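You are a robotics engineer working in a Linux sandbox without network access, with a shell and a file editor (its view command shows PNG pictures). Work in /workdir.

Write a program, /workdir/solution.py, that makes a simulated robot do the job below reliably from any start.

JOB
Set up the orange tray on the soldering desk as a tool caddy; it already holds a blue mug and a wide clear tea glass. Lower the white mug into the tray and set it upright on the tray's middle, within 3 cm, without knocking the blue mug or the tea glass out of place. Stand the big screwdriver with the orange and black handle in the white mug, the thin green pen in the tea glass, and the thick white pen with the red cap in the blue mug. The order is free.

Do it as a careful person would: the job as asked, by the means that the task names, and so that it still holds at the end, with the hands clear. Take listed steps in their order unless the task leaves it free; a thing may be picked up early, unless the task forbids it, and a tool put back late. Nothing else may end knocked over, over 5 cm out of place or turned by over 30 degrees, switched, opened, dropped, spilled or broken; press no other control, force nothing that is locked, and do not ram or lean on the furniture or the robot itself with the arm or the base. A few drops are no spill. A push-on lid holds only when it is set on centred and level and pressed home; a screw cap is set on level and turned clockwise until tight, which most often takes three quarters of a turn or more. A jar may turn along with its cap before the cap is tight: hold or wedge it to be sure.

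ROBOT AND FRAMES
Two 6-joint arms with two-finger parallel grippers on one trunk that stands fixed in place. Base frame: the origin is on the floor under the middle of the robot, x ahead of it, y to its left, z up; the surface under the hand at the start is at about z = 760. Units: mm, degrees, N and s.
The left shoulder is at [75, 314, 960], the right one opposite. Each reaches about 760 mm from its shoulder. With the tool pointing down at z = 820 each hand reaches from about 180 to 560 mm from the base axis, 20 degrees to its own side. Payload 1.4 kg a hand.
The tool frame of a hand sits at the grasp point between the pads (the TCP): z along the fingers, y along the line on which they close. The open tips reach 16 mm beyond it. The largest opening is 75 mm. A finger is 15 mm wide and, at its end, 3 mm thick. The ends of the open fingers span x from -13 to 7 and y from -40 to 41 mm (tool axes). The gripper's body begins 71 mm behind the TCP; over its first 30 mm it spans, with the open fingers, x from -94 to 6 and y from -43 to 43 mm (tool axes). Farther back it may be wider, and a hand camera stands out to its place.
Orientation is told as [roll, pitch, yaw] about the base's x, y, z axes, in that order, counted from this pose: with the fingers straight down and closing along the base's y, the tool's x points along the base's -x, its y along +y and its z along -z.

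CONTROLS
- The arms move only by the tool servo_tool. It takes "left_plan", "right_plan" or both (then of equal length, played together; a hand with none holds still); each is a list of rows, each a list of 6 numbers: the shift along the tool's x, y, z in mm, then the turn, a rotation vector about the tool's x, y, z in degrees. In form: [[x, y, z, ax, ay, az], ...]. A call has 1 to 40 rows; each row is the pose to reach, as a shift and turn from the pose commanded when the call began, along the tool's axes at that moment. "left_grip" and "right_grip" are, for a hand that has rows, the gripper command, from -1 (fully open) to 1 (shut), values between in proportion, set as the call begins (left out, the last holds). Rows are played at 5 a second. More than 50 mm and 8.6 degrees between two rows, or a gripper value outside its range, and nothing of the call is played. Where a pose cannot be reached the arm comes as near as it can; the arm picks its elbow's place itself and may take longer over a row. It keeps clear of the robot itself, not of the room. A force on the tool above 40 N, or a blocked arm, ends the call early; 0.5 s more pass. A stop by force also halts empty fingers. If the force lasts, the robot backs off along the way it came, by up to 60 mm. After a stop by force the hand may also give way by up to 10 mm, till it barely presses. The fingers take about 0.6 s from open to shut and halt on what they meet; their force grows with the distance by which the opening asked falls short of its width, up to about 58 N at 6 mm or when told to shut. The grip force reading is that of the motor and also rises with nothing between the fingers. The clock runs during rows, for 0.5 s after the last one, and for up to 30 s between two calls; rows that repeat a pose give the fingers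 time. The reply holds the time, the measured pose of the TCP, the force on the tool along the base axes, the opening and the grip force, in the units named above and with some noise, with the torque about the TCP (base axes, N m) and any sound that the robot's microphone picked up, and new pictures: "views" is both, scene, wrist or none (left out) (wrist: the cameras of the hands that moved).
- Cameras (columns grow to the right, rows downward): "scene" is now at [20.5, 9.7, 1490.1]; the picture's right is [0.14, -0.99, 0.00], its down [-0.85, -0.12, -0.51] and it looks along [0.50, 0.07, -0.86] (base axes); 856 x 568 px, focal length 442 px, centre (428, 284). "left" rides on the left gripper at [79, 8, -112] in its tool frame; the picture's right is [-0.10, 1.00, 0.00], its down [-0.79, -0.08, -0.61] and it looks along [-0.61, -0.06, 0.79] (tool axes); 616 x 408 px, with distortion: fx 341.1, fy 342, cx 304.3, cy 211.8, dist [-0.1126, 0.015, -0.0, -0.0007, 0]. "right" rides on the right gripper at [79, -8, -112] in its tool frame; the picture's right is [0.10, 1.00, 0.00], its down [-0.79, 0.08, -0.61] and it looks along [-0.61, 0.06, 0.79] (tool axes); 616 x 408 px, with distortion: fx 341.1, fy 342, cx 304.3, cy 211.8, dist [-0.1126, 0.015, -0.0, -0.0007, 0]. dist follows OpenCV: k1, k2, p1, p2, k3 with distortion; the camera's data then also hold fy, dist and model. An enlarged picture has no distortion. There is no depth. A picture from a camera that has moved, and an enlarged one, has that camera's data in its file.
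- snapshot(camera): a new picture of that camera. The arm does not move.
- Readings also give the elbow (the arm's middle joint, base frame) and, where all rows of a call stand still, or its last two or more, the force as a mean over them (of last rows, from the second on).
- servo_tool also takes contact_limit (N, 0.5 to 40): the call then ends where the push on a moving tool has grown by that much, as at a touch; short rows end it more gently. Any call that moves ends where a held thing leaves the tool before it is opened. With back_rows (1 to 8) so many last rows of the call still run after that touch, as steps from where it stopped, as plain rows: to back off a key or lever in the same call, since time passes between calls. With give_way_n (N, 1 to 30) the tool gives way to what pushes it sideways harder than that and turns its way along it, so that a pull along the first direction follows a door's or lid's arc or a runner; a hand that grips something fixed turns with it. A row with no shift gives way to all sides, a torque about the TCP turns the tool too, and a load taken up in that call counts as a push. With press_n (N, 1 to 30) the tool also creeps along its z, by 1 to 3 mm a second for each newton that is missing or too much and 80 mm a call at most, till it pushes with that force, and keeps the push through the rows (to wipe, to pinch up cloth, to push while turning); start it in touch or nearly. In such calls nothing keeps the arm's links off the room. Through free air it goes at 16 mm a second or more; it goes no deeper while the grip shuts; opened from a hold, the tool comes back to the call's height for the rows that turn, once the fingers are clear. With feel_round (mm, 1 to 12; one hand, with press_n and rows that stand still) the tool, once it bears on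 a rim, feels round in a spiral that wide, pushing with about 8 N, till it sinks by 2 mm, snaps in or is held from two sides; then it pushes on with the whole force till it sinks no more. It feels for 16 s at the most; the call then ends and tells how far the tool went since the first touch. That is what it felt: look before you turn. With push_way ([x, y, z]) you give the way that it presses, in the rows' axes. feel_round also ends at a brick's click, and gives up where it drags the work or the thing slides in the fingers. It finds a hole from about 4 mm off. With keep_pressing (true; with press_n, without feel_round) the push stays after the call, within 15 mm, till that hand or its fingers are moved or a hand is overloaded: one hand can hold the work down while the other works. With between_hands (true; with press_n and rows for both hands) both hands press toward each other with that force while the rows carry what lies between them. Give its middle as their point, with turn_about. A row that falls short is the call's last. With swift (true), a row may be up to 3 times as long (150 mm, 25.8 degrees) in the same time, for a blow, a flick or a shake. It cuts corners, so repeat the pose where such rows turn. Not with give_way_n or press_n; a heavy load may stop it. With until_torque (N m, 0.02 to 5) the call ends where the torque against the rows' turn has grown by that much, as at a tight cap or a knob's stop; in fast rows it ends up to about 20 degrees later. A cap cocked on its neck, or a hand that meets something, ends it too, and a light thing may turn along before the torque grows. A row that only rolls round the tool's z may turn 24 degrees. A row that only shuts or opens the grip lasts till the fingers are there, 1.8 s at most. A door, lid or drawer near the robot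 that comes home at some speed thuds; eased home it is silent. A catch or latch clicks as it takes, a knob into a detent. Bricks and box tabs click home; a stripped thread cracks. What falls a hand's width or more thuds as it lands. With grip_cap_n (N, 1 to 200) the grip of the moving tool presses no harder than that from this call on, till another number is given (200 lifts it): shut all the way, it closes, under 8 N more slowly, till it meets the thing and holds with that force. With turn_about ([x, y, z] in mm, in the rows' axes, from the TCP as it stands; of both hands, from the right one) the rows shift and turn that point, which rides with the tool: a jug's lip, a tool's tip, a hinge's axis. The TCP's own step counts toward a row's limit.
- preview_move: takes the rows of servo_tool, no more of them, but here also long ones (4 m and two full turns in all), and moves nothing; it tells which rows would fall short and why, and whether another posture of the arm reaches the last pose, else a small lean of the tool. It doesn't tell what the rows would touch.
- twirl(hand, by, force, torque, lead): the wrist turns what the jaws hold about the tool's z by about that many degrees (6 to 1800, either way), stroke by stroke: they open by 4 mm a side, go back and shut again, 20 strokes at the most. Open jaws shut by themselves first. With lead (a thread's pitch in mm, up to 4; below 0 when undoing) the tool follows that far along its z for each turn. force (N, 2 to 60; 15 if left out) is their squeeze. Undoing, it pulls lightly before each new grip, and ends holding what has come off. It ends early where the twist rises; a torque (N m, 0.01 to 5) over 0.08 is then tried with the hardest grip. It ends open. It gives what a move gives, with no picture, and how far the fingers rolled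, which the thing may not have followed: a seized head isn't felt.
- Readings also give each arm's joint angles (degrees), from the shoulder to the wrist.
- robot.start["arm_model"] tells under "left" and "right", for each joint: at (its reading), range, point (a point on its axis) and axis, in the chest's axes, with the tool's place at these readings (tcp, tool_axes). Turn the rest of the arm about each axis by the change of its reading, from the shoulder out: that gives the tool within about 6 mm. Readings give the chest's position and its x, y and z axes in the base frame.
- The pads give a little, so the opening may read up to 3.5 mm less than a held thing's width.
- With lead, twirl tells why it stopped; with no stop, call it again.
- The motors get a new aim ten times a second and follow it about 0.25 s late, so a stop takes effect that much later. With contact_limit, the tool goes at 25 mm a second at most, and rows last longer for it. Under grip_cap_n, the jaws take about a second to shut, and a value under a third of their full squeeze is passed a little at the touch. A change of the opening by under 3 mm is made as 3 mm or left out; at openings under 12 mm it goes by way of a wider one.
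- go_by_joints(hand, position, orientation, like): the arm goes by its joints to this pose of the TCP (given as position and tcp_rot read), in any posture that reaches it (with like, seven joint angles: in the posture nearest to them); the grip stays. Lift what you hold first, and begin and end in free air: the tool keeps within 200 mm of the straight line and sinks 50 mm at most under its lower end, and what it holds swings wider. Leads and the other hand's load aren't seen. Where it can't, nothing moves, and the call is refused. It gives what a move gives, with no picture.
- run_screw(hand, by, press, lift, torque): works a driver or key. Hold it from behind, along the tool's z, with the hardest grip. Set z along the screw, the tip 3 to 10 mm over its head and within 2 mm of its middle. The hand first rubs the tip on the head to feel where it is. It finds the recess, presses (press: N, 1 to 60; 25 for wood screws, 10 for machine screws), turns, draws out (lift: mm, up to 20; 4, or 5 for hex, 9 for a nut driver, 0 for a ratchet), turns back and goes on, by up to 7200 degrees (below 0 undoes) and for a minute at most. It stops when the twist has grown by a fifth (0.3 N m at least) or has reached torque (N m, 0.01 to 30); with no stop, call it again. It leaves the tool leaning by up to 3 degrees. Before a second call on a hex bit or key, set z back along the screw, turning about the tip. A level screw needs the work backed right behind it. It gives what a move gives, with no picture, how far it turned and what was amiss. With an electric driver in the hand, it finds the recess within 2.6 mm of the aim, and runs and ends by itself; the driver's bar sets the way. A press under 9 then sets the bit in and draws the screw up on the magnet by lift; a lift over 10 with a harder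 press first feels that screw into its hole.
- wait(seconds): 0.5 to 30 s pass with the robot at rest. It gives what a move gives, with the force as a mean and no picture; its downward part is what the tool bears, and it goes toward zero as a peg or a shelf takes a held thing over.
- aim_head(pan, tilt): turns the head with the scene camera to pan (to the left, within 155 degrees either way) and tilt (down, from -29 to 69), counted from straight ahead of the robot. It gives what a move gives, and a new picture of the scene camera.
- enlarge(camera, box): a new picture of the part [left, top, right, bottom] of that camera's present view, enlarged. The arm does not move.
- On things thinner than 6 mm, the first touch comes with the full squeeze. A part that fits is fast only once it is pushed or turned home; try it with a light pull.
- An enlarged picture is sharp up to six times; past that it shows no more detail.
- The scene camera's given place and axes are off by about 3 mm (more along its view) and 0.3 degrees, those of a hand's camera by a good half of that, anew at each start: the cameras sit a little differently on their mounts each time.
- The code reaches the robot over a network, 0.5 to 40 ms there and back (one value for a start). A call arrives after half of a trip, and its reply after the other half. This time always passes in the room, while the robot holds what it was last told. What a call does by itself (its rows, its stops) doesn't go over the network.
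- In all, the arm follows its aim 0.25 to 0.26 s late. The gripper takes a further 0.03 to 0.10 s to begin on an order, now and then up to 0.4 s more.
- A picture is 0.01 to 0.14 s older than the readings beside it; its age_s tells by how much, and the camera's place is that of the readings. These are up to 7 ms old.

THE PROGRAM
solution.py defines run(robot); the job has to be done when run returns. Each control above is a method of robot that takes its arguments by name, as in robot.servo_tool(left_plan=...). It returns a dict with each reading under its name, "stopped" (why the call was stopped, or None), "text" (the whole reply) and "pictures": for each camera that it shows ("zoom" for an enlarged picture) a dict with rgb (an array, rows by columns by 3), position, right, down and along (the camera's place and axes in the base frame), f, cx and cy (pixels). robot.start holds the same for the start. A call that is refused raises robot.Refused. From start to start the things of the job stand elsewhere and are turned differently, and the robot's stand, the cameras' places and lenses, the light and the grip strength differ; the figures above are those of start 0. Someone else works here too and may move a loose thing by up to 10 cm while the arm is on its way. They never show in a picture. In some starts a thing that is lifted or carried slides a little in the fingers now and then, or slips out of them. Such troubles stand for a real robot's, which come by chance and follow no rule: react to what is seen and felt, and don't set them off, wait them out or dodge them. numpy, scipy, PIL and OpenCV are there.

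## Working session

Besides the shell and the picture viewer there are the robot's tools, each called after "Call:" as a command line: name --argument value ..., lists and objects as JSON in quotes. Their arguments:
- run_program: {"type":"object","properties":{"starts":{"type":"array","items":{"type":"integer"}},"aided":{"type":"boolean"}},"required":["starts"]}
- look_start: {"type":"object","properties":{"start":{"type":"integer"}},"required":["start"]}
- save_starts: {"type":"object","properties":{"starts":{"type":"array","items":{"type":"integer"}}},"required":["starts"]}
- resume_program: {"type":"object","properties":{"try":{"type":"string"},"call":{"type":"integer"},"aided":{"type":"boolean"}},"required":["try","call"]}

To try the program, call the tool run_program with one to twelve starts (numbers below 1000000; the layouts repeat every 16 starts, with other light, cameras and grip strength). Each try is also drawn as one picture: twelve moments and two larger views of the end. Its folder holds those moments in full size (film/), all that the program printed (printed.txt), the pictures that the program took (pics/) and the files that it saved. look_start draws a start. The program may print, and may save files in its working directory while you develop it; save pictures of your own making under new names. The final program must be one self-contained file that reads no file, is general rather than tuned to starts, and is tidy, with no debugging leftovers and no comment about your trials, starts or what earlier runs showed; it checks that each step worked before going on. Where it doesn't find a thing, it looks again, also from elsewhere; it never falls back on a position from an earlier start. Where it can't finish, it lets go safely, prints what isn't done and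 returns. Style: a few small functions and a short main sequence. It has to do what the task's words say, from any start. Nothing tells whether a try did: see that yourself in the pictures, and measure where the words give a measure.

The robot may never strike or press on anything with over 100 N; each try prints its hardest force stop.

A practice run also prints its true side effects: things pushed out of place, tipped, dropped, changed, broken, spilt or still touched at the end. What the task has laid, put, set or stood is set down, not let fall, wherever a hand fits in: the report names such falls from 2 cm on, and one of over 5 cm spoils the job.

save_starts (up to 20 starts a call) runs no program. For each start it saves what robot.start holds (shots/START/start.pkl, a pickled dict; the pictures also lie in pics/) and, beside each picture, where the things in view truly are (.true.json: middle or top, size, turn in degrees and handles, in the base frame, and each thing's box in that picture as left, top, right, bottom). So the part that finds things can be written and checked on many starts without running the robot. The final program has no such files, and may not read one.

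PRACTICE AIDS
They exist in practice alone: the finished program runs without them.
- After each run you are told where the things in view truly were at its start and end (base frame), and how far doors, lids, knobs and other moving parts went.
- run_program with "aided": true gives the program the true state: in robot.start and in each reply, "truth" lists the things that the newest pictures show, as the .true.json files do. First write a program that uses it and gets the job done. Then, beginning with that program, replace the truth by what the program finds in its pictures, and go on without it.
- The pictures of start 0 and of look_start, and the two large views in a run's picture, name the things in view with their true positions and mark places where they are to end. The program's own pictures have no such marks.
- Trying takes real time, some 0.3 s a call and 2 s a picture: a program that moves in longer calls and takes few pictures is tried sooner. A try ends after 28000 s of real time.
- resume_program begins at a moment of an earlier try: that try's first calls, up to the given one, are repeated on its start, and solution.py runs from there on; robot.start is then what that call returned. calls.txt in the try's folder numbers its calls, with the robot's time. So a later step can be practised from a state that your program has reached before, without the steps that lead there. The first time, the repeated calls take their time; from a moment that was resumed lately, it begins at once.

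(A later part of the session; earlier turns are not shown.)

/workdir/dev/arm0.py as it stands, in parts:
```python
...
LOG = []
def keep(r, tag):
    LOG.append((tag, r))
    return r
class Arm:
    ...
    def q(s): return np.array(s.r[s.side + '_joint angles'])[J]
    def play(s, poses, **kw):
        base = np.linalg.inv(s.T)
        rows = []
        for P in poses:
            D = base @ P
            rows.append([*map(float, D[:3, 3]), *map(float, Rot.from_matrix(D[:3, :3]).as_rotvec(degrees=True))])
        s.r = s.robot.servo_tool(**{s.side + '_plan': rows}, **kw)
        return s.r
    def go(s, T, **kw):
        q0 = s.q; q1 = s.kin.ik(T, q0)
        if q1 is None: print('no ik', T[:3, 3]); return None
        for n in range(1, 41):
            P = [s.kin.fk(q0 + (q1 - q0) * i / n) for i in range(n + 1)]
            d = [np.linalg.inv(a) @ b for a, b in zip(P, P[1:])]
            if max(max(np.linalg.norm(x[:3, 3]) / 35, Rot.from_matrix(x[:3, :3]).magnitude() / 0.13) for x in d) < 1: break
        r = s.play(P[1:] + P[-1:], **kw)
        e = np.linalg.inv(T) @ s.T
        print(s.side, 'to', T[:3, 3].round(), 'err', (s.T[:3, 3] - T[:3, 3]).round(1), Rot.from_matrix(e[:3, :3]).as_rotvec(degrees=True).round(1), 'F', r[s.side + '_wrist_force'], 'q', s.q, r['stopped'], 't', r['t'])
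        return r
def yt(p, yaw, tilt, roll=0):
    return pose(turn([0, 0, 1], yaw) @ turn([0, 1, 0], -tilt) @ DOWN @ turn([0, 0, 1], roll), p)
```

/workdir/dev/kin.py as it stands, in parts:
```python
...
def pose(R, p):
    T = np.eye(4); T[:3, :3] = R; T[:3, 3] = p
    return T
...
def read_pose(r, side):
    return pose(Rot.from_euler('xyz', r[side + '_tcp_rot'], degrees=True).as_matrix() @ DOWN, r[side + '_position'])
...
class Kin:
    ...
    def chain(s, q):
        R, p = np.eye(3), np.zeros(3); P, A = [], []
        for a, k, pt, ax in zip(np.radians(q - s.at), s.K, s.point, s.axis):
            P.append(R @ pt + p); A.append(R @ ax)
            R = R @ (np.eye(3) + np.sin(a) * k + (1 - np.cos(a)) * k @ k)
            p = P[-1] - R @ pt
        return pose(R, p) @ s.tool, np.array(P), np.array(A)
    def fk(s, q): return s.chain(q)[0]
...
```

View /workdir/runs/002_start0/pics/005_zoom.png

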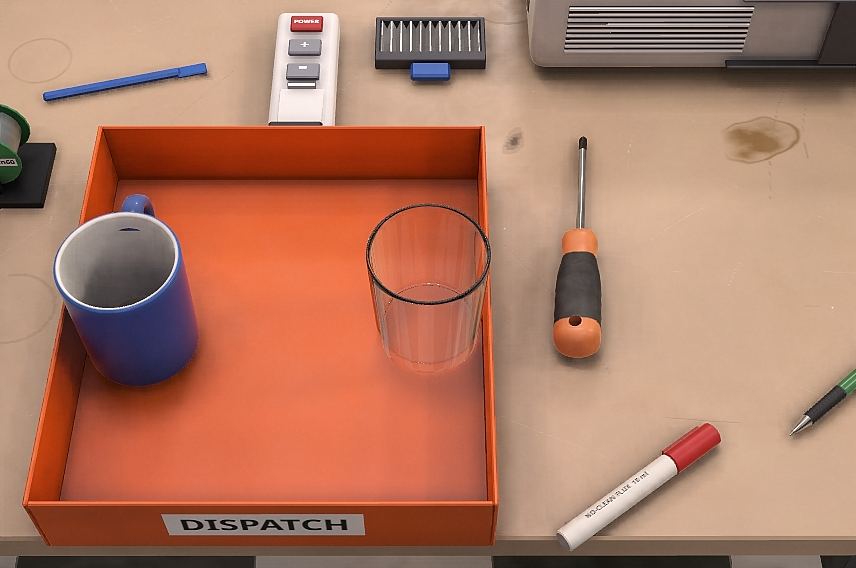

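View /workdir/pics/a.png

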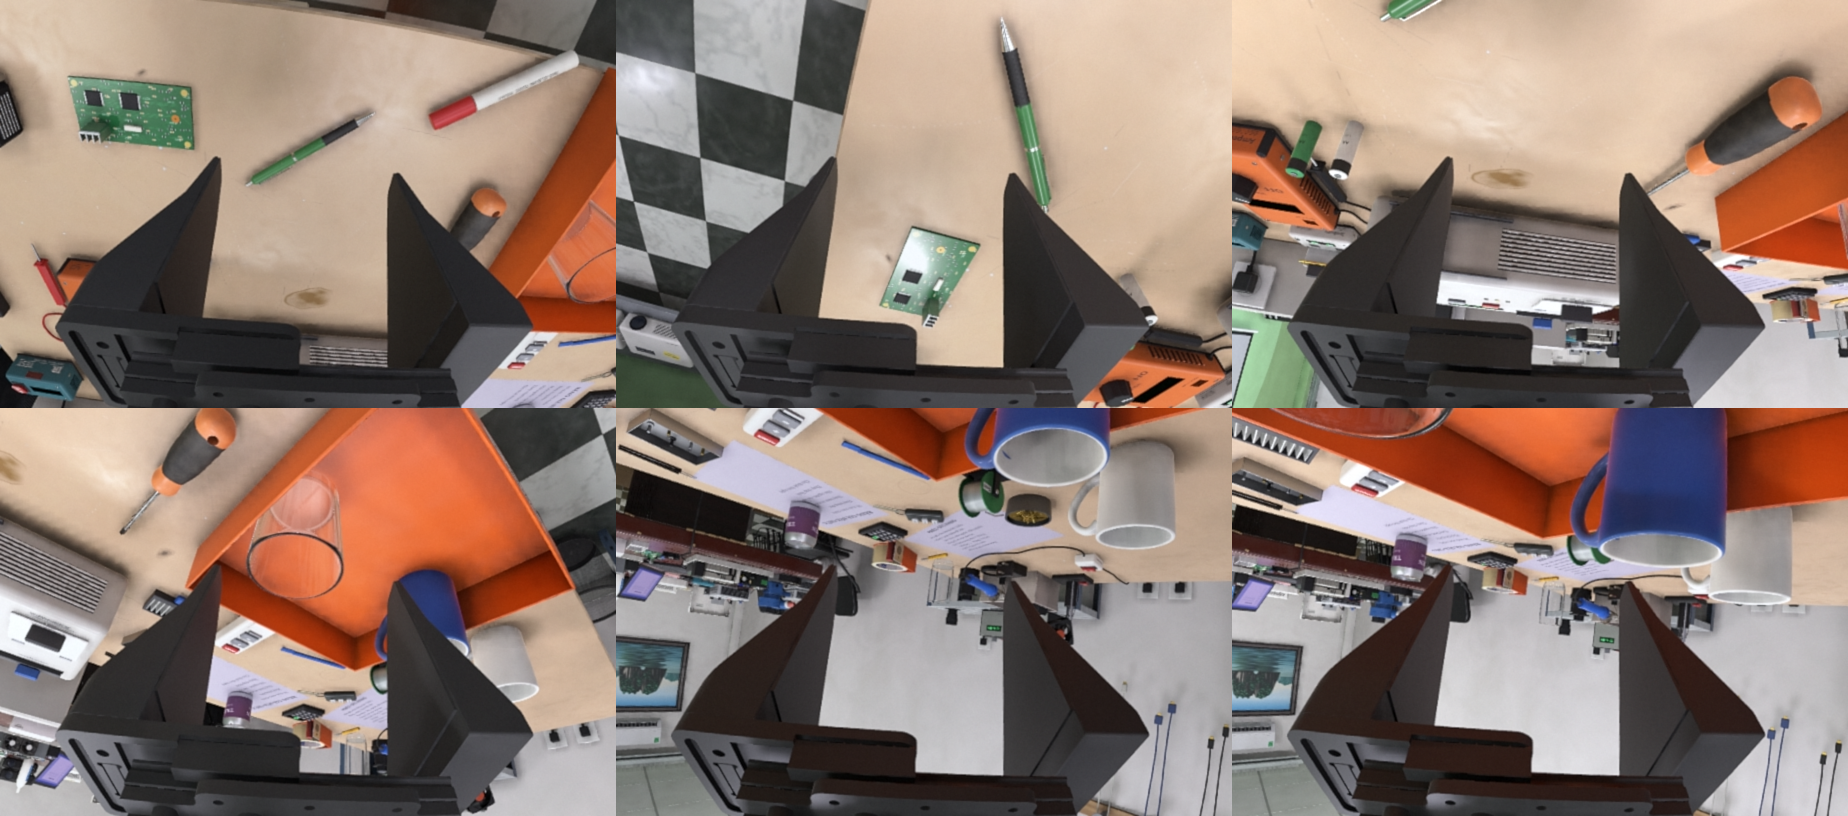

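View /workdir/pics/b.png

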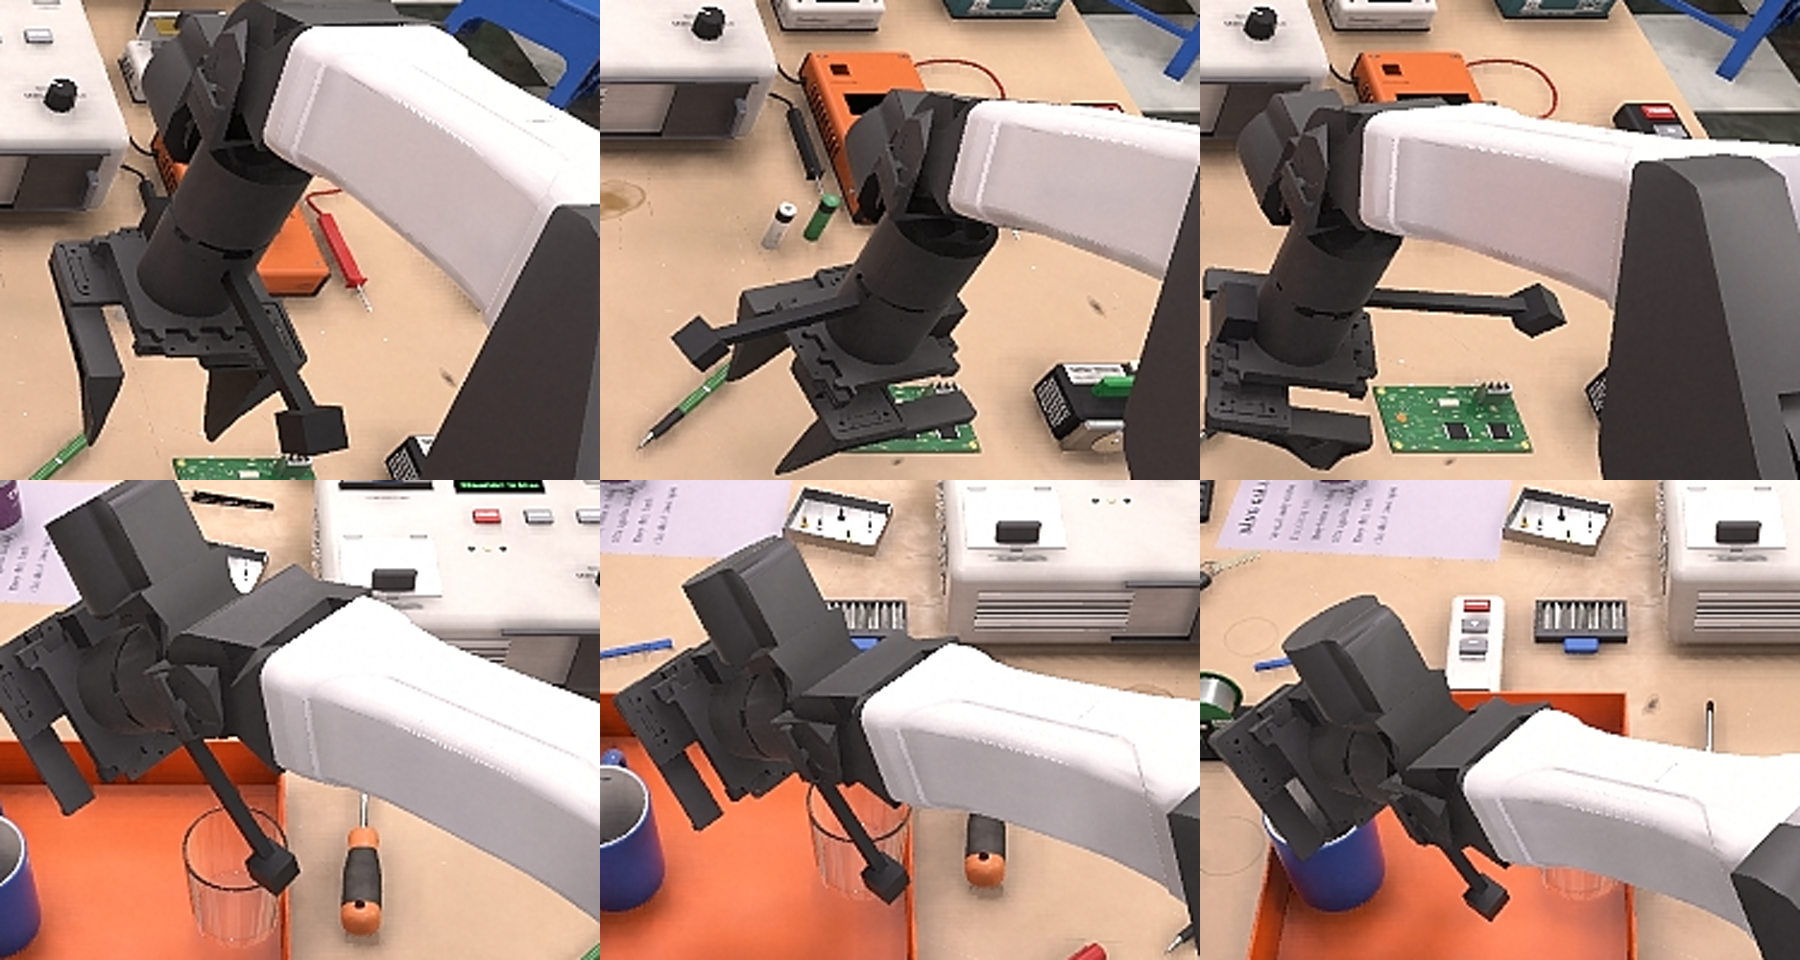

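```bash
cd /workdir/dev && cat > e2.py <<'EOF'
def run(robot):
    L, R = Arm(robot, 'left'), Arm(robot, 'right')
    keep(robot.start, 'start')
    L.go(yt([200, 560, 960], 50, 0)); R.go(yt([200, -560, 960], -50, 0))
    r = keep(robot.aim_head(pan=0, tilt=55), 'head')
    f = r['pictures']['scene']['f']
    for cx in (-0.45, 0.0, 0.45):
        for cy in (-0.3, 0.0):
            keep(robot.enlarge(camera='scene', box=[int(428 + f * (cx - .3)), int(284 + f * (cy - .2)), int(428 + f * (cx + .3)), int(284 + f * (cy + .2))]), 'zoom')
    for p, yaw, tilt, roll in [((400, -300, 930), 0, 0, 0), ((400, -300, 860), 0, 0, 40), ((400, -300, 860), 0, 0, 80), ((400, -300, 860), 0, 0, -40), ((400, -300, 860), 0, 0, -80), ((400, -300, 860), 0, 0, 0), ((470, -280, 860), 0, 0, 0), ((500, -280, 860), 0, 20, 0), ((420, -250, 860), 15, -15, 0),
                               ((440, -250, 860), 90, 25, 0), ((440, -250, 860), 90, -20, 0), ((440, -300, 860), -90, -20, 0), ((420, -200, 930), 15, 10, 0), ((420, -50, 960), 35, 20, 0), ((420, -50, 960), 35, 35, 0), ((420, -50, 960), 35, 50, 0), ((490, 90, 980), 42, 50, 0), ((490, 90, 930), 42, 50, 0), ((490, 190, 980), 48, 60, 0), ((490, 90, 980), 42, 50, 0), ((420, -50, 960), 35, 35, 0), ((400, -300, 930), 0, 0, 0)]:
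        r = R.go(yt(p, yaw, tilt, roll), views='wrist')
        if r: keep(r, 'right')
    R.go(yt([200, -560, 960], -50, 0))
    for p, yaw, tilt, roll in [((400, 400, 950), 15, 0, 0), ((450, 350, 920), 0, 20, 0), ((450, 350, 920), -30, 20, 0), ((450, 250, 920), -30, 20, 0), ((480, 100, 920), -25, 20, 0), ((400, 150, 980), -25, 10, 0)]:
        r = L.go(yt(p, yaw, tilt, roll), views='wrist')
        if r: keep(r, 'left')
    pickle.dump(LOG, open('log.pkl', 'wb'))
EOF
sed -i "s/^        print(s.side, 'to'/        if 0: print(s.side, 'to'/" arm0.py
cat kin.py arm0.py e2.py > ../solution.py
```

```text
(no output)
```

Call:
run_program --starts '[0,4,8]' --aided true

```text
start 0: the program ran to its end; ended at 69 s after 38 calls; force stops 0; side effects: none; picture: runs/003_start0/film.png
truly, at the start (base frame, mm): mug middle [496.0, 386.0, 807.0], turned 0.0 degrees; dispatch tray top [495.0, 101.0, 763.0], turned -90.0 degrees; pen middle [467.0, -289.0, 765.0], turned 130.0 degrees; tea glass middle [504.0, 2.0, 809.0], turned -90.0 degrees; cross screwdriver middle [581.0, -108.0, 775.0], turned -5.0 degrees; flux pen middle [384.0, -132.0, 767.0], turned -54.0 degrees; mug middle [513.0, 198.0, 810.0], turned 0.0 degrees; cracked ballast board middle [450.0, -450.0, 772.0], turned -90.0 degrees; rechargeable cell middle [630.0, -390.0, 785.0], turned -90.0 degrees; desk spares drawer middle [488.0, -500.0, 659.0], slid to 0.0 (shut 0.0, open 312.0); new lamp module middle [450.0, -600.0, 790.0], turned -90.0 degrees; white projector lens shutter middle [742.0, -346.0, 815.0], slid to 0.0 (shut 0.0, open 66.0); brass wool pot middle [645.0, 450.0, 769.0], turned -90.0 degrees; black meter probe middle [735.0, -450.0, 767.0], turned 0.0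 degrees; white projector focus dial middle [800.0, -340.0, 868.0], turned to 0.0 degrees (shut 0.0, open 120.0); soldering iron power switch middle [650.0, 760.0, 788.0], turned to -7.0 degrees (shut -7.0, open 7.0)
truly, at the end (base frame, mm): mug middle [496.0, 386.0, 807.0], turned 0.0 degrees; dispatch tray top [495.0, 101.0, 763.0], turned -90.0 degrees; pen middle [467.0, -289.0, 765.0], turned 130.0 degrees; tea glass middle [504.0, 2.0, 809.0], turned -90.0 degrees; cross screwdriver middle [581.0, -108.0, 775.0], turned -5.0 degrees; flux pen middle [384.0, -132.0, 767.0], turned -54.0 degrees; mug middle [513.0, 198.0, 810.0], turned 0.0 degrees; dispatch tray middle [495.0, 101.0, 790.0], turned -90.0 degrees; new lamp module middle [450.0, -600.0, 790.0], turned -90.0 degrees; air conditioner remote battery lid middle [666.0, 100.0, 793.0], turned to -0.0 degrees (shut 0.0, open 105.0); cracked ballast board middle [450.0, -450.0, 772.0], turned -90.0 degrees; solder spool reel middle [645.0, 325.0, 800.0], turned to 0.0 degrees (shut 0.0, open 360.0); solder spool middle [645.0, 335.0, 790.0], turned -90.0 degrees; air conditioner remote down button middle [731.0, 100.0, 787.0], slid to -0.0 (shut 0.0, open 3.0); air conditioner remote middle [725.0, 100.0, 772.0], turned -90.0 degrees; air conditioner remote up button middle [758.0, 100.0, 787.0], slid to -0.0 (shut 0.0, open 3.0)
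truly, parts that move: desk spares drawer slides from 0 (shut) to 312 (open) mm: 0 at the start, 0 to 0 on the way, 0 at the end; white projector lens shutter slides from 0 (shut) to 66 (open) mm: 0 at the start, 0 to 0 on the way, 0 at the end; white projector focus dial turns from 0 (shut) to 120 (open) degrees: 0 at the start, 0 to 0 on the way, 0 at the end; soldering iron power switch turns from -7 (shut) to 7 (open) degrees: -7 at the start, -7 to -7 on the way, -7 at the end; multimeter range dial turns from 0 (shut) to 120 (open) degrees: 0 at the start, 0 to 0 on the way, 0 at the end; white projector lamp cover turns from 0 (shut) to 105 (open) degrees: -0 at the start, -0 to -0 on the way, -0 at the end; air conditioner remote battery lid turns from 0 (shut) to 105 (open) degrees: -0 at the start, -0 to -0 on the way, -0 at the end; air conditioner remote down button slides from 0 (shut) to 3 (open) mm: -0 at the start, -0 to -0 on the way, -0 at the end

start 4: the program ran to its end; ended at 69 s after 38 calls; force stops 0; side effects: none; picture: runs/003_start4/film.png
truly, at the start (base frame, mm): mug middle [521.0, 444.0, 807.0], turned 0.0 degrees; dispatch tray top [495.0, 51.0, 763.0], turned -90.0 degrees; pen middle [459.0, -187.0, 765.0], turned -89.0 degrees; tea glass middle [504.0, -48.0, 809.0], turned -90.0 degrees; cross screwdriver middle [591.0, -295.0, 775.0], turned 71.0 degrees; flux pen middle [454.0, -320.0, 767.0], turned -13.0 degrees; mug middle [513.0, 148.0, 810.0], turned 0.0 degrees; cracked ballast board middle [450.0, -500.0, 772.0], turned -90.0 degrees; desk spares drawer middle [488.0, -550.0, 659.0], slid to 0.0 (shut 0.0, open 312.0); white projector lens shutter middle [742.0, -396.0, 815.0], slid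 to 0.0 (shut 0.0, open 66.0); brass wool pot middle [645.0, 400.0, 769.0], turned -90.0 degrees; dispatch tray middle [495.0, 51.0, 790.0], turned -90.0 degrees; soldering iron power switch middle [650.0, 710.0, 788.0], turned to -7.0 degrees (shut -7.0, open 7.0); iron cord switch middle [650.0, 710.0, 772.0], turned -90.0 degrees; white projector focus dial middle [800.0, -390.0, 868.0], turned to 0.0 degrees (shut 0.0, open 120.0); multimeter range dial middle [705.0, -570.0, 806.0], turned to 0.0 degrees (shut 0.0, open 120.0)
truly, at the end (base frame, mm): mug middle [521.0, 444.0, 807.0], turned 0.0 degrees; dispatch tray top [495.0, 51.0, 763.0], turned -90.0 degrees; pen middle [459.0, -187.0, 765.0], turned -89.0 degrees; tea glass middle [504.0, -48.0, 809.0], turned -90.0 degrees; cross screwdriver middle [591.0, -295.0, 775.0], turned 71.0 degrees; flux pen middle [454.0, -320.0, 767.0], turned -13.0 degrees; mug middle [513.0, 148.0, 810.0], turned 0.0 degrees; dispatch tray middle [495.0, 51.0, 790.0], turned -90.0 degrees; cracked ballast board middle [450.0, -500.0, 772.0], turned -90.0 degrees; new lamp module middle [450.0, -650.0, 790.0], turned -90.0 degrees; solder spool reel middle [645.0, 275.0, 800.0], turned to 0.0 degrees (shut 0.0, open 360.0); air conditioner remote battery lid middle [666.0, 50.0, 793.0], turned to -0.0 degrees (shut 0.0, open 105.0); solder spool middle [645.0, 285.0, 790.0], turned -90.0 degrees; air conditioner remote down button middle [731.0, 50.0, 787.0], slid to -0.0 (shut 0.0, open 3.0); air conditioner remote middle [725.0, 50.0, 772.0], turned -90.0 degrees; pry stick middle [744.0, 196.0, 763.0], turned -75.0 degrees
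truly, parts that move: desk spares drawer slides from 0 (shut) to 312 (open) mm: 0 at the start, 0 to 0 on the way, 0 at the end; white projector lens shutter slides from 0 (shut) to 66 (open) mm: 0 at the start, 0 to 0 on the way, 0 at the end; soldering iron power switch turns from -7 (shut) to 7 (open) degrees: -7 at the start, -7 to -7 on the way, -7 at the end; white projector focus dial turns from 0 (shut) to 120 (open) degrees: 0 at the start, 0 to 0 on the way, 0 at the end; multimeter range dial turns from 0 (shut) to 120 (open) degrees: 0 at the start, 0 to 0 on the way, 0 at the end; white projector lamp cover turns from 0 (shut) to 105 (open) degrees: -0 at the start, -0 to -0 on the way, -0 at the end; air conditioner remote battery lid turns from 0 (shut) to 105 (open) degrees: -0 at the start, -0 to -0 on the way, -0 at the end; air conditioner remote down button slides from 0 (shut) to 3 (open) mm: -0 at the start, -0 to -0 on the way, -0 at the end

start 8: the program ran to its end; ended at 70 s after 38 calls; force stops 0; side effects: none; picture: runs/003_start8/film.png
truly, at the start (base frame, mm): mug middle [489.0, 471.0, 807.0], turned 0.0 degrees; dispatch tray top [445.0, 101.0, 763.0], turned -90.0 degrees; pen middle [417.0, -220.0, 765.0], turned -99.0 degrees; tea glass middle [454.0, 2.0, 809.0], turned -90.0 degrees; cross screwdriver middle [538.0, -188.0, 775.0], turned 60.0 degrees; flux pen middle [350.0, -197.0, 767.0], turned -109.0 degrees; mug middle [463.0, 198.0, 810.0], turned 0.0 degrees; cracked ballast board middle [400.0, -450.0, 772.0], turned -90.0 degrees; solder spool reel middle [595.0, 325.0, 800.0], turned to 0.0 degrees (shut 0.0, open 360.0); dispatch tray middle [445.0, 101.0, 790.0], turned -90.0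 degrees; solder spool middle [595.0, 335.0, 790.0], turned -90.0 degrees; brass wool pot middle [595.0, 450.0, 769.0], turned -90.0 degrees; desk spares drawer middle [438.0, -500.0, 659.0], slid to 0.0 (shut 0.0, open 312.0); white projector lens shutter middle [692.0, -346.0, 815.0], slid to 0.0 (shut 0.0, open 66.0); air conditioner remote battery lid middle [616.0, 100.0, 793.0], turned to -0.0 degrees (shut 0.0, open 105.0); new lamp module middle [400.0, -600.0, 790.0], turned -90.0 degrees
truly, at the end (base frame, mm): mug middle [489.0, 471.0, 807.0], turned 0.0 degrees; dispatch tray top [445.0, 101.0, 763.0], turned -90.0 degrees; pen middle [417.0, -220.0, 765.0], turned -99.0 degrees; tea glass middle [454.0, 2.0, 809.0], turned -90.0 degrees; cross screwdriver middle [538.0, -188.0, 775.0], turned 60.0 degrees; flux pen middle [350.0, -197.0, 767.0], turned -109.0 degrees; mug middle [463.0, 198.0, 810.0], turned 0.0 degrees; dispatch tray middle [445.0, 101.0, 790.0], turned -90.0 degrees; new lamp module middle [400.0, -600.0, 790.0], turned -90.0 degrees; air conditioner remote battery lid middle [616.0, 100.0, 793.0], turned to -0.0 degrees (shut 0.0, open 105.0); cracked ballast board middle [400.0, -450.0, 772.0], turned -90.0 degrees; solder spool reel middle [595.0, 325.0, 800.0], turned to 0.0 degrees (shut 0.0, open 360.0); solder spool middle [595.0, 335.0, 790.0], turned -90.0 degrees; air conditioner remote down button middle [681.0, 100.0, 787.0], slid to -0.0 (shut 0.0, open 3.0); air conditioner remote middle [675.0, 100.0, 772.0], turned -90.0 degrees; air conditioner remote up button middle [708.0, 100.0, 787.0], slid to -0.0 (shut 0.0, open 3.0)
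truly, parts that move: solder spool reel turns from 0 (shut) to 360 (open) degrees: 0 at the start, 0 to 0 on the way, 0 at the end; desk spares drawer slides from 0 (shut) to 312 (open) mm: 0 at the start, 0 to 0 on the way, 0 at the end; white projector lens shutter slides from 0 (shut) to 66 (open) mm: 0 at the start, 0 to 0 on the way, 0 at the end; air conditioner remote battery lid turns from 0 (shut) to 105 (open) degrees: -0 at the start, -0 to -0 on the way, -0 at the end; multimeter range dial turns from 0 (shut) to 120 (open) degrees: 0 at the start, 0 to 0 on the way, 0 at the end; white projector focus dial turns from 0 (shut) to 120 (open) degrees: 0 at the start, 0 to 0 on the way, 0 at the end; white projector lamp cover turns from 0 (shut) to 105 (open) degrees: -0 at the start, -0 to -0 on the way, -0 at the end; air conditioner remote down button slides from 0 (shut) to 3 (open) mm: -0 at the start, -0 to -0 on the way, -0 at the end
```

```bash
cd /workdir/dev && cat > cam0.py <<'EOF'
import cv2
from kin import *
def cam_pose(p):
    return pose(Rot.from_matrix(np.array([p['right'], p['down'], p['along']]).T).as_matrix(), p['position'])
def intr(p):
    return np.array([[p['f'], 0, p['cx']], [0, p.get('fy', p['f']), p['cy']], [0, 0, 1.]]), np.array(p.get('dist', np.zeros(5)), float)
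def project(p, X, C=None):
    C = cam_pose(p) if C is None else C
    Y = (X - C[:3, 3]) @ C[:3, :3]
    z = np.maximum(Y[..., 2], 1); x, y = Y[..., 0] / z, Y[..., 1] / z
    K, d = intr(p); r2 = np.minimum(x * x + y * y, 3); k = 1 + d[0] * r2 + d[1] * r2 * r2
    return np.stack([K[0, 0] * (x * k + d[3] * (r2 + 2 * x * x)) + K[0, 2], K[1, 1] * (y * k + 2 * d[3] * x * y) + K[1, 2]], -1)
def rays(p, uv):
    K, d = intr(p)
    return cv2.undistortPointsIter(np.asarray(uv, float).reshape(-1, 1, 2), K, d, None, None, (3, 30, 1e-6)).reshape(-1, 2)
def ortho(p, z, x0, x1, y0, y1, res=1.0, C=None, img=None):
    X, Y = np.meshgrid(np.arange(x1, x0, -res), np.arange(y1, y0, -res), indexing='ij')
    uv = project(p, np.dstack([X, Y, np.full_like(X, z)]), C).astype(np.float32)
    return cv2.remap(p['rgb'] if img is None else img, uv[..., 0], uv[..., 1], cv2.INTER_LINEAR), uv
EOF
cat > ba.py <<'EOF'
from cam0 import *
import pickle, sys
from scipy.optimize import least_squares
from scipy.sparse import lil_matrix
np.set_printoptions(precision=1, suppress=True, linewidth=170)
log = pickle.load(open(sys.argv[1] + '/log.pkl', 'rb'))
V = []
for tag, r in log:
    if tag in ('zoom', 'left', 'right'): V.append((tag, r, r['pictures'][tag]))
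masks = {}
for s in ('left', 'right'):
    st = np.array([p['rgb'].max(2) for t, r, p in V if t == s]).max(0)
    masks[s] = (cv2.erode((st > 110).astype(np.uint8), np.ones((9, 9))) * 255)
sift = cv2.SIFT_create(contrastThreshold=0.015)
F = []
for tag, r, p in V:
    m = masks.get(tag, np.full(p['rgb'].shape[:2], 255, np.uint8))
    g = cv2.cvtColor(p['rgb'], cv2.COLOR_RGB2GRAY)
    o, uv = ortho(p, 765, 200, 1100, -700, 700, 1.0, img=g); om, _ = ortho(p, 765, 200, 1100, -700, 700, 1.0, img=m)
    k, d = sift.detectAndCompute(o, cv2.erode(om, np.ones((7, 7))))
    pt = np.array([a.pt for a in k], np.float32)
    px = cv2.remap(uv, pt[:, :1], pt[:, 1:], cv2.INTER_LINEAR).reshape(-1, 2)
    k2, d2 = sift.detectAndCompute(g, m)
    F.append([(rays(p, px), d), (rays(p, [a.pt for a in k2]), d2)])
C0 = [cam_pose(p) for t, r, p in V]
bf = cv2.BFMatcher(); M = []
def tri(Ca, a, Cb, b):
    da = np.c_[a, np.ones(len(a))] @ Ca[:3, :3].T; db = np.c_[b, np.ones(len(b))] @ Cb[:3, :3].T
    da /= np.linalg.norm(da, axis=1)[:, None]; db /= np.linalg.norm(db, axis=1)[:, None]
    t = Cb[:3, 3] - Ca[:3, 3]; n = np.cross(da, db); nn = np.linalg.norm(n, axis=1) + 1e-9
    sa = (np.cross(t, db) * n).sum(1) / nn ** 2; sb = (np.cross(t, da) * n).sum(1) / nn ** 2
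    na = np.linalg.norm(np.cross(da, t), axis=1); nb = np.linalg.norm(np.cross(db, t), axis=1)
    return (n @ t) / np.sqrt(na ** 2 + nb ** 2 + 1), sa, sb, da
for i in range(len(V)):
    for j in range(i + 1, len(V)):
        if V[j][0] == 'zoom': continue
        if np.linalg.norm(C0[i][:3, 3] - C0[j][:3, 3]) < 25: continue
        A, B = [], []
        for k in (0, 1):
            for m in bf.knnMatch(F[j][k][1], F[i][k][1], k=2):
                if m[0].distance < 0.7 * m[1].distance: B.append(F[j][k][0][m[0].queryIdx]); A.append(F[i][k][0][m[0].trainIdx])
        if len(A) < 4: continue
        A, B = np.array(A), np.array(B)
        e, sa, sb, da = tri(C0[i], A, C0[j], B)
        ok = (abs(e) < 0.1)
        if V[i][0] == 'zoom': ok &= abs(C0[i][2, 3] + sa * da[:, 2] - 790) < 120
        if ok.sum() > 3: M.append((i, j, A[ok][:150], B[ok][:150]))
W = [i for i in range(len(V)) if V[i][0] != 'zoom']; ix = {w: n for n, w in enumerate(W)}
Tr = {w: read_pose(V[w][1], V[w][0]) for w in W}
def poses(x):
    C = list(C0)
    for w in W:
        e = x[6 * ix[w]:6 * ix[w] + 6]
        C[w] = Tr[w] @ pose(Rot.from_rotvec(e[3:], degrees=True).as_matrix(), e[:3]) @ np.linalg.inv(Tr[w]) @ C0[w]
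    return C
def res(x, sc):
    C = poses(x)
    e = np.concatenate([tri(C[i], A, C[j], B)[0] for i, j, A, B in M]) * 340
    return np.r_[np.sign(e) * sc * np.sqrt(np.log1p((e / sc) ** 2)), x / np.tile([15, 15, 15, 5, 5, 5], len(W))]
S = lil_matrix((sum(len(m[2]) for m in M) + 6 * len(W), 6 * len(W))); n = 0
for i, j, A, B in M:
    for w in (i, j):
        if w in ix: S[n:n + len(A), 6 * ix[w]:6 * ix[w] + 6] = 1
    n += len(A)
for k in range(6 * len(W)): S[n + k, k] = 1
x = np.zeros(6 * len(W))
for sc in (8, 3, 1, .5): x = least_squares(res, x, jac_sparsity=S, args=(sc,), x_scale='jac', max_nfev=25).x
C = poses(x); out = []
for w in W:
    nz = sum((abs(tri(C[i], A, C[j], B)[0]) * 340 < 1).sum() for i, j, A, B in M if j == w and V[i][0] == 'zoom')
    nw = sum((abs(tri(C[i], A, C[j], B)[0]) * 340 < 1).sum() for i, j, A, B in M if w in (i, j) and V[i][0] != 'zoom')
    e = x[6 * ix[w]:6 * ix[w] + 6]; q = np.array(V[w][1][V[w][0] + '_joint angles'])[J]
    print(V[w][0][0], Tr[w][:3, 3].round(), q.round(), 'world dp', Tr[w][:3, :3] @ e[:3], 'tool rot', e[3:], nz, nw)
    out.append((V[w][0], q, Tr[w], e, nz, nw))
pickle.dump((log[0][1], out), open(sys.argv[1] + '/ba.pkl', 'wb'))
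EOF
time python3 ba.py ../runs/003_start0
```

```text
r [ 397. -297.  935.] [ 0. 24. 85. 70. 90.  0.] world dp [-2.9 -2.2  0.3] tool rot [ 1.1  0.5 -1.7] 109 609
r [ 404. -300.  863.] [-4. 27. 98. 54. 90. 36.] world dp [-1.7 -0.2  1.7] tool rot [ 2.5  0.9 -2. ] 22 284
r [ 398. -301.  854.] [ -7.  24. 106.  52.  90.  73.] world dp [-3.3  1.9  1.7] tool rot [ 2.4 -1.2 -1.6] 23 281
r [ 400. -302.  864.] [  4.  26.  99.  54.  90. -35.] world dp [-3.9 -7.  -0. ] tool rot [ 0.3 -1.  -2.1] 25 333
r [ 399. -300.  856.] [  7.  24. 105.  52.  90. -73.] world dp [ 0.2 -1.  -2.2] tool rot [-0.4  0.6 -1.5] 0 98
r [ 399. -298.  864.] [ 0. 28. 96. 55. 90. -1.] world dp [-2.3 -0.8  1.3] tool rot [ 1.1  0.7 -1.9] 77 573
r [ 472. -284.  863.] [ 2. 45. 69. 66. 90.  2.] world dp [-2.9 -3.1  0.5] tool rot [ 1.1  0.6 -1.6] 44 493
r [ 499. -279.  854.] [ 3. 34. 89. 39. 91.  3.] world dp [-4.6 -3.3 -0.3] tool rot [ 1.2  0.9 -1.6] 29 246
r [ 420. -250.  863.] [ 9. 48. 67. 78. 92. -5.] world dp [-1.2 -2.9 -0.1] tool rot [ 1.5  0.2 -1.3] 24 406
r [ 439. -249.  854.] [  3.  29.  96.  54.  66. -87.] world dp [-1.6  0.1 -1.1] tool rot [-0.4  1.5 -1.4] 4 108
r [ 440. -250.  865.] [ 21.  36.  89.  61. 108. -68.] world dp [ 3.8 -0.4 -2.6] tool rot [-1.6  1.6 -1.6] 4 69
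r [ 440. -300.  856.] [-14.  35.  93.  58.  72.  74.] world dp [-3.3  2.5 -1. ] tool rot [ 1.9 -1.6 -0.8] 9 170
r [ 421. -201.  927.] [15. 24. 86. 60. 89.  1.] world dp [-3.2 -3.3 -1. ] tool rot [ 1.5  0.8 -1.6] 45 552
r [416. -50. 969.] [35. 26. 74. 58. 90. -0.] world dp [-3.2 -3.  -3.4] tool rot [ 1.8  1.2 -1.9] 23 735
r [422. -48. 954.] [35. 16. 96. 34. 90. -0.] world dp [-5.4 -1.4 -2.9] tool rot [ 1.7  1.4 -2.4] 6 609
r [419. -50. 960.] [ 35.   5. 116.   9.  90.  -0.] world dp [-5.6 -2.1 -3.8] tool rot [ 1.5  1.4 -2.5] 3 692
r [491.  88. 991.] [42. 34. 71. 24. 90.  0.] world dp [-3.6 -4.6 -6.8] tool rot [ 1.6  1.6 -2.4] 14 799
r [491.  89. 934.] [42. 36. 79. 14. 90.  0.] world dp [-3.1 -5.4 -6.9] tool rot [ 1.7  1.7 -2.4] 5 792
r [488. 191. 976.] [49. 47. 58. 15. 91.  0.] world dp [ -2.   -4.3 -10.7] tool rot [ 1.5  1.9 -2.6] 18 670
r [492.  96. 970.] [43. 37. 69. 24. 90.  0.] world dp [-4.8 -1.8 -8.2] tool rot [ 1.5  1.7 -2.6] 20 781
r [419. -51. 964.] [35. 14. 96. 34. 90. -0.] world dp [-4.9 -1.4 -3.6] tool rot [ 1.7  1.3 -2.3] 8 639
r [ 396. -302.  933.] [-0. 24. 86. 70. 90. -0.] world dp [-2.5 -1.3  0.7] tool rot [ 1.1  0.5 -1.7] 103 550
l [400. 402. 954.] [-17.  28.  75.  76.  90.  -1.] world dp [-7.9 -2.8 -2. ] tool rot [-0.3  0.6  1.1] 9 157
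l [450. 352. 916.] [-8. 20. 96. 46. 88. -7.] world dp [-10.   -0.2  -0.7] tool rot [-0.2  1.2  1.1] 7 273
l [448. 347. 919.] [ -8.  20.  94.  50.  78. -37.] world dp [-5.3 -2.6 -5.7] tool rot [0.3 0.9 1.2] 21 266
l [450. 252. 920.] [  6.  20.  95.  48.  82. -23.] world dp [-6.8 -1.4 -4.1] tool rot [-0.2  0.9  1.1] 12 389
l [482.  99. 929.] [26. 34. 71. 53. 90.  0.] world dp [-7.1 -3.2 -2.3] tool rot [-0.8  0.9  1.3] 24 346
l [402. 148. 974.] [24. 24. 76. 71. 90. -0.] world dp [-9.6 -3.1  0.2] tool rot [-0.8  0.8  1.4] 33 244
real	8m44.365s
user	8m59.587s
sys	0m3.523s
```

```bash
cd /workdir/dev && sed -i 's/max_nfev=25/max_nfev=12, tr_options=dict(maxiter=150)/' ba.py && (OMP_NUM_THREADS=1 OPENBLAS_NUM_THREADS=1 python3 ba.py ../runs/003_start4 > ba4.txt & OMP_NUM_THREADS=1 OPENBLAS_NUM_THREADS=1 python3 ba.py ../runs/003_start8 > ba8.txt; wait); cut -c1-130 ba4.txt | awk 'NR%2==1'; echo;  cut -c1-130 ba8.txt | awk 'NR%2==1'
```

```text
r [ 395. -298.  936.] [ 0. 24. 86. 70. 90.  0.] world dp [-4.2 -4.4  7. ] tool rot [0.2 2.5 1.6] 77 458
r [ 399. -300.  854.] [ -7.  24. 106.  52.  90.  73.] world dp [-5.7 -4.4  6.3] tool rot [1.9 1.2 0.6] 26 209
r [ 401. -300.  856.] [  7.  24. 105.  52.  90. -73.] world dp [-2.8 -7.1  1.2] tool rot [-1.7  0.9  1.3] 8 127
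r [ 473. -283.  863.] [ 2. 45. 68. 66. 90.  3.] world dp [-3.9 -6.8  6.9] tool rot [0.5 2.4 1.7] 39 394
r [ 420. -251.  864.] [ 9. 48. 68. 78. 91. -5.] world dp [-2.4 -8.   8.4] tool rot [0.  2.  1.8] 13 181
r [ 440. -251.  864.] [ 21.  37.  88.  61. 108. -68.] world dp [-4.7 -8.5  4.3] tool rot [-0.9  2.2  1.2] 15 195
r [ 418. -201.  928.] [15. 23. 87. 60. 90.  1.] world dp [-4.5 -9.7  3.9] tool rot [0.5 3.  1.6] 55 523
r [422. -48. 956.] [35. 16. 96. 34. 90. -0.] world dp [ -2.5 -11.9  -3.6] tool rot [0.6 3.5 0.9] 7 565
r [490.  84. 987.] [42. 33. 74. 22. 90.  0.] world dp [  0.8 -15.3  -9.7] tool rot [0.7 3.6 0.8] 34 733
r [487. 193. 976.] [49. 48. 57. 16. 91.  1.] world dp [  4.8 -15.8 -14.1] tool rot [0.7 3.9 0.6] 34 624
r [415. -52. 961.] [35. 14. 98. 34. 90. -0.] world dp [ -2.9 -11.4  -4. ] tool rot [0.6 3.4 0.9] 6 564
l [399. 397. 954.] [-16.  27.  76.  76.  89.  -1.] world dp [-0.6 -3.2  1.4] tool rot [ 1.5 -0.6 -0.2] 21 225
l [451. 348. 923.] [ -8.  20.  94.  50.  78. -37.] world dp [-2.6 -3.3  2.4] tool rot [ 0.9 -1.1 -0.1] 54 372
l [480. 102. 928.] [25. 34. 72. 53. 90.  0.] world dp [-4.5 -4.2  2.4] tool rot [ 0.7 -0.5 -0.1] 58 402

r [ 399. -299.  933.] [ 0. 25. 85. 70. 91.  0.] world dp [ 2.7 -1.9 -0. ] tool rot [-1.  -0.6 -2.8] 89 504
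r [ 398. -300.  854.] [ -7.  24. 106.  52.  90.  73.] world dp [1.1 3.  4.8] tool rot [-0.   0.8 -2.8] 48 213
r [ 400. -302.  856.] [  7.  23. 105.  52.  90. -73.] world dp [ 8.9 -7.7  3.3] tool rot [-1.2 -2.  -3.8] 11 169
r [ 470. -284.  861.] [ 2. 45. 70. 66. 90.  2.] world dp [ 2.9 -3.3 -0.1] tool rot [-1.1 -0.4 -2.8] 48 484
r [ 421. -250.  865.] [ 9. 48. 66. 79. 92. -5.] world dp [ 5.3 -0.9 -1.1] tool rot [-0.3 -0.4 -2.2] 15 260
r [ 439. -250.  864.] [ 21.  36.  89.  61. 108. -68.] world dp [ 6.9  1.4 -1.1] tool rot [-0.3 -0.7 -2.6] 32 193
r [ 420. -200.  929.] [15. 24. 87. 60. 90.  1.] world dp [ 1.9 -1.5  3.2] tool rot [-0.8  0.3 -2.6] 42 398
r [423. -49. 955.] [35. 16. 96. 34. 90. -0.] world dp [-4.  -0.7  3.1] tool rot [-0.3  0.4 -3. ] 25 652
r [487.  89. 988.] [42. 34. 72. 24. 90.  0.] world dp [-1.8 -1.9 -0.1] tool rot [-0.3  0.7 -3.2] 27 798
r [490. 187. 976.] [49. 47. 58. 15. 91.  0.] world dp [-1.3 -1.  -3.8] tool rot [-0.3  0.9 -3.3] 24 611
r [421. -45. 964.] [35. 15. 96. 34. 90.  0.] world dp [-4.4 -0.3  3. ] tool rot [-0.4  0.4 -3.1] 29 759
l [399. 402. 954.] [-16.  27.  76.  75.  90.  -2.] world dp [ 0.8 -4.5 -6.8] tool rot [ 2.8 -1.7 -1.2] 15 248
l [451. 347. 920.] [ -8.  20.  94.  50.  78. -37.] world dp [ 2.1 -2.4 -1. ] tool rot [ 1.2 -2.1 -0.4] 27 399
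l [481.  99. 928.] [26. 34. 71. 53. 90.  0.] world dp [-0.7 -2.1  0.6] tool rot [ 1.5 -0.6 -0.7] 42 423
```

```bash
cd /workdir/dev && cat > fitm.py <<'EOF'
from kin import *
import pickle
from scipy.optimize import least_squares
np.set_printoptions(precision=2, suppress=True, linewidth=170)
def grav(k, q):
    T, P, A = k.chain(q)
    cs = [((P[1] + P[2]) / 2, 1.2, 1), ((P[2] + P[3]) / 2, 1.0, 2), (P[4], .6, 3), (P[5] * .7 + T[:3, 3] * .3, 0.9, 5)]
    return np.array([sum(np.cross(c - P[j], [0, 0, -9.81e-3 * m]) @ A[j] for c, m, n in cs if n >= j) for j in range(6)])
for s in (0, 4, 8):
    st, out = pickle.load(open(f'../runs/003_start{s}/ba.pkl', 'rb'))
    k = Kin(st, 'right'); D = [o for o in out if o[0] == 'right' and o[4] > 5]
    G = [grav(k, o[1]) for o in D]
    print('fk vs read', np.abs([k.fk(o[1])[:3, 3] - o[2][:3, 3] for o in D]).max(0))
    for name, use in (('tool', [0] * 10 + [1] * 6), ('off', [1] * 6 + [0] * 10), ('off+flex', [1] * 10 + [0] * 6), ('all', [1] * 16)):
        use = np.array(use)
        def res(x):
            x = x * use; R = []
            for o, g in zip(D, G):
                dq = x[:6] + np.r_[0, x[6:10], 0] * g
                E = np.linalg.inv(k.fk(o[1])) @ k.fk(o[1] + dq) @ pose(Rot.from_rotvec(x[13:16], degrees=True).as_matrix(), x[10:13])
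                R.append(np.r_[E[:3, 3] - o[3][:3], 3 * (Rot.from_matrix(E[:3, :3]).as_rotvec(degrees=True) - o[3][3:])])
            return np.array(R)
        x = least_squares(lambda x: np.r_[res(x).ravel(), x / np.r_[[2] * 6, [1] * 4, [4] * 3, [2] * 3]], np.zeros(16), loss='soft_l1').x
        print(s, name, x * use, 'rms', np.sqrt((res(x) ** 2).mean(0)) / [1, 1, 1, 3, 3, 3])
print(np.array(G)[::3])
EOF
python3 fitm.py
```

```text
fk vs read [0.45 0.92 0.97]
0 tool [ 0.    0.    0.    0.    0.    0.    0.    0.    0.    0.    3.97 -1.66 -0.11  1.5   0.8  -1.86] rms [3.05 1.75 1.11 0.51 1.   0.46]
0 off [ 0.5   0.53 -0.6   1.41  1.45 -1.33  0.    0.    0.    0.    0.    0.    0.    0.    0.    0.  ] rms [2.56 1.88 1.22 0.42 0.91 0.48]
0 off+flex [ 0.5  -0.51 -1.66  0.7   1.42 -1.35  0.07  0.31  0.35 -0.25  0.    0.    0.    0.    0.    0.  ] rms [1.54 1.65 0.96 0.61 0.65 0.49]
0 all [ 0.18  0.81 -1.    1.64  0.45 -0.93  0.01 -0.08  0.97  0.28  1.61 -0.84  0.5   1.03 -0.73 -0.73] rms [1.33 1.62 1.03 0.32 0.47 0.43]
fk vs read [0.57 0.54 0.59]
4 tool [ 0.    0.    0.    0.    0.    0.    0.    0.    0.    0.    6.73 -6.88 -3.58  0.51  2.67  1.2 ] rms [4.88 4.43 2.5  0.79 0.99 0.39]
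4 off [-1.    1.09 -2.28  4.09  0.13  0.29  0.    0.    0.    0.    0.    0.    0.    0.    0.    0.  ] rms [3.87 1.77 1.58 0.63 0.61 0.41]
4 off+flex [-0.99  0.82 -5.15  3.52  0.15  0.3  -0.    0.62  0.44 -1.17  0.    0.    0.    0.    0.    0.  ] rms [1.27 1.96 1.54 0.29 0.36 0.36]
4 all [-0.91  0.53 -4.91  2.96  0.07  0.1   0.01  0.68  0.21 -1.19 -0.07 -0.91 -1.15  0.1   0.39  0.28] rms [1.13 1.95 1.57 0.22 0.35 0.36]
fk vs read [0.54 0.56 0.67]
8 tool [ 0.    0.    0.    0.    0.    0.    0.    0.    0.    0.    0.5  -0.27 -1.97 -0.49  0.29 -2.91] rms [2.97 3.53 2.08 0.73 0.73 0.34]
8 off [-0.02  0.5  -1.1   0.87 -0.67 -2.93  0.    0.    0.    0.    0.    0.    0.    0.    0.    0.  ] rms [3.26 2.76 2.61 0.71 0.54 0.34]
8 off+flex [-0.01 -0.56 -0.32  0.07 -0.67 -2.92  0.08 -0.09  1.15 -0.65  0.    0.    0.    0.    0.    0.  ] rms [2.14 2.34 1.65 0.86 0.41 0.34]
8 all [-0.05  0.79  0.99 -0.08 -0.81 -1.7   0.03 -0.48  1.37 -0.27  2.48 -1.25 -3.58  0.19 -0.12 -1.26] rms [1.86 2.06 1.66 0.77 0.33 0.33]
[[ 0.    8.39  5.05  0.13 -0.01  0.  ]
 [ 0.    7.83  4.67  0.18 -0.11 -0.  ]
 [ 0.    9.81  5.33  0.67 -0.01  0.  ]
 [ 0.    9.17  4.52  0.02  0.31  0.  ]
 [ 0.    8.17  5.99  1.09 -0.    0.  ]
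 [ 0.   11.07  6.26  1.42 -0.   -0.  ]
 [ 0.    8.08  6.03  1.11 -0.   -0.  ]]
```

```bash
cd /workdir
cd dev && cat > e3.py <<'EOF'
def zoom_at(robot, cam, X, half):
    Y = (np.array(X) - cam['position']); z = Y @ cam['along']
    u, v = cam['cx'] + cam['f'] * (Y @ cam['right']) / z, cam['cy'] + cam['f'] * (Y @ cam['down']) / z
    h = half * cam['f'] / z
    return robot.enlarge(camera='scene', box=[int(u - 1.5 * h), int(v - h), int(u + 1.5 * h), int(v + h)])
def run(robot):
    L, R = Arm(robot, 'left'), Arm(robot, 'right')
    L.go(yt([200, 560, 960], 50, 0)); R.go(yt([400, -300, 980], 0, 0))
    cam = robot.aim_head(pan=0, tilt=55)['pictures']['scene']
    p = np.array([330, 80, 1020.]); y = p - cam['position']; y /= np.linalg.norm(y)
    z = np.cross(y, [0, 0, 1.]); z = -z / np.linalg.norm(z)
    for sg in (1, -1):
        T = pose(np.array([np.cross(sg * y, z), sg * y, z]).T, p)
        if R.go(T, right_grip=1):
            R.go(T)
            keep(R.r, 'pose'); keep(zoom_at(robot, cam, p - 60 * z, 110), 'zoom'); break
    T = pose(np.array([-y, np.cross(z, -y), z]).T, p)
    if R.go(T, right_grip=0):
        keep(R.r, 'pose'); keep(zoom_at(robot, cam, p - 60 * z, 110), 'zoom')
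    R.go(yt([400, -300, 980], 0, 0))
    for g in (-1, -0.6, -0.3, 0, 0.3, 0.6, 0.8, 1, 0.2):
        r = R.play([R.T] * 3, right_grip=g); print('grip', g, r['right_width'], r['right_grasp_force'], r['t'], r['right_position'])
    for lim in (3, 6, None):
        R.go(yt([400, -330, 810], 0, 0)); R.go(yt([400, -330, 810], 0, 0))
        print('above', R.r['right_position'], R.r['right_wrist_force'], R.r['t'])
        if lim:
            r = R.play([R.T @ pose(np.eye(3), [0, 0, d]) for d in range(5, 55, 5)], contact_limit=lim)
            print(r['text'].split('left_position')[0], r['right_position'], r['right_wrist_force'], r['stopped'])
        else:
            for i in range(12):
                r = R.play([R.T @ pose(np.eye(3), [0, 0, 5])]); print(r['right_position'], r['right_wrist_force'], r['right_tcp_rot'])
    R.go(yt([400, -330, 860], 0, 0))
    pickle.dump(LOG, open('log.pkl', 'wb'))
EOF
cat kin.py arm0.py e3.py > ../solution.py
```

```text
(no output)
```

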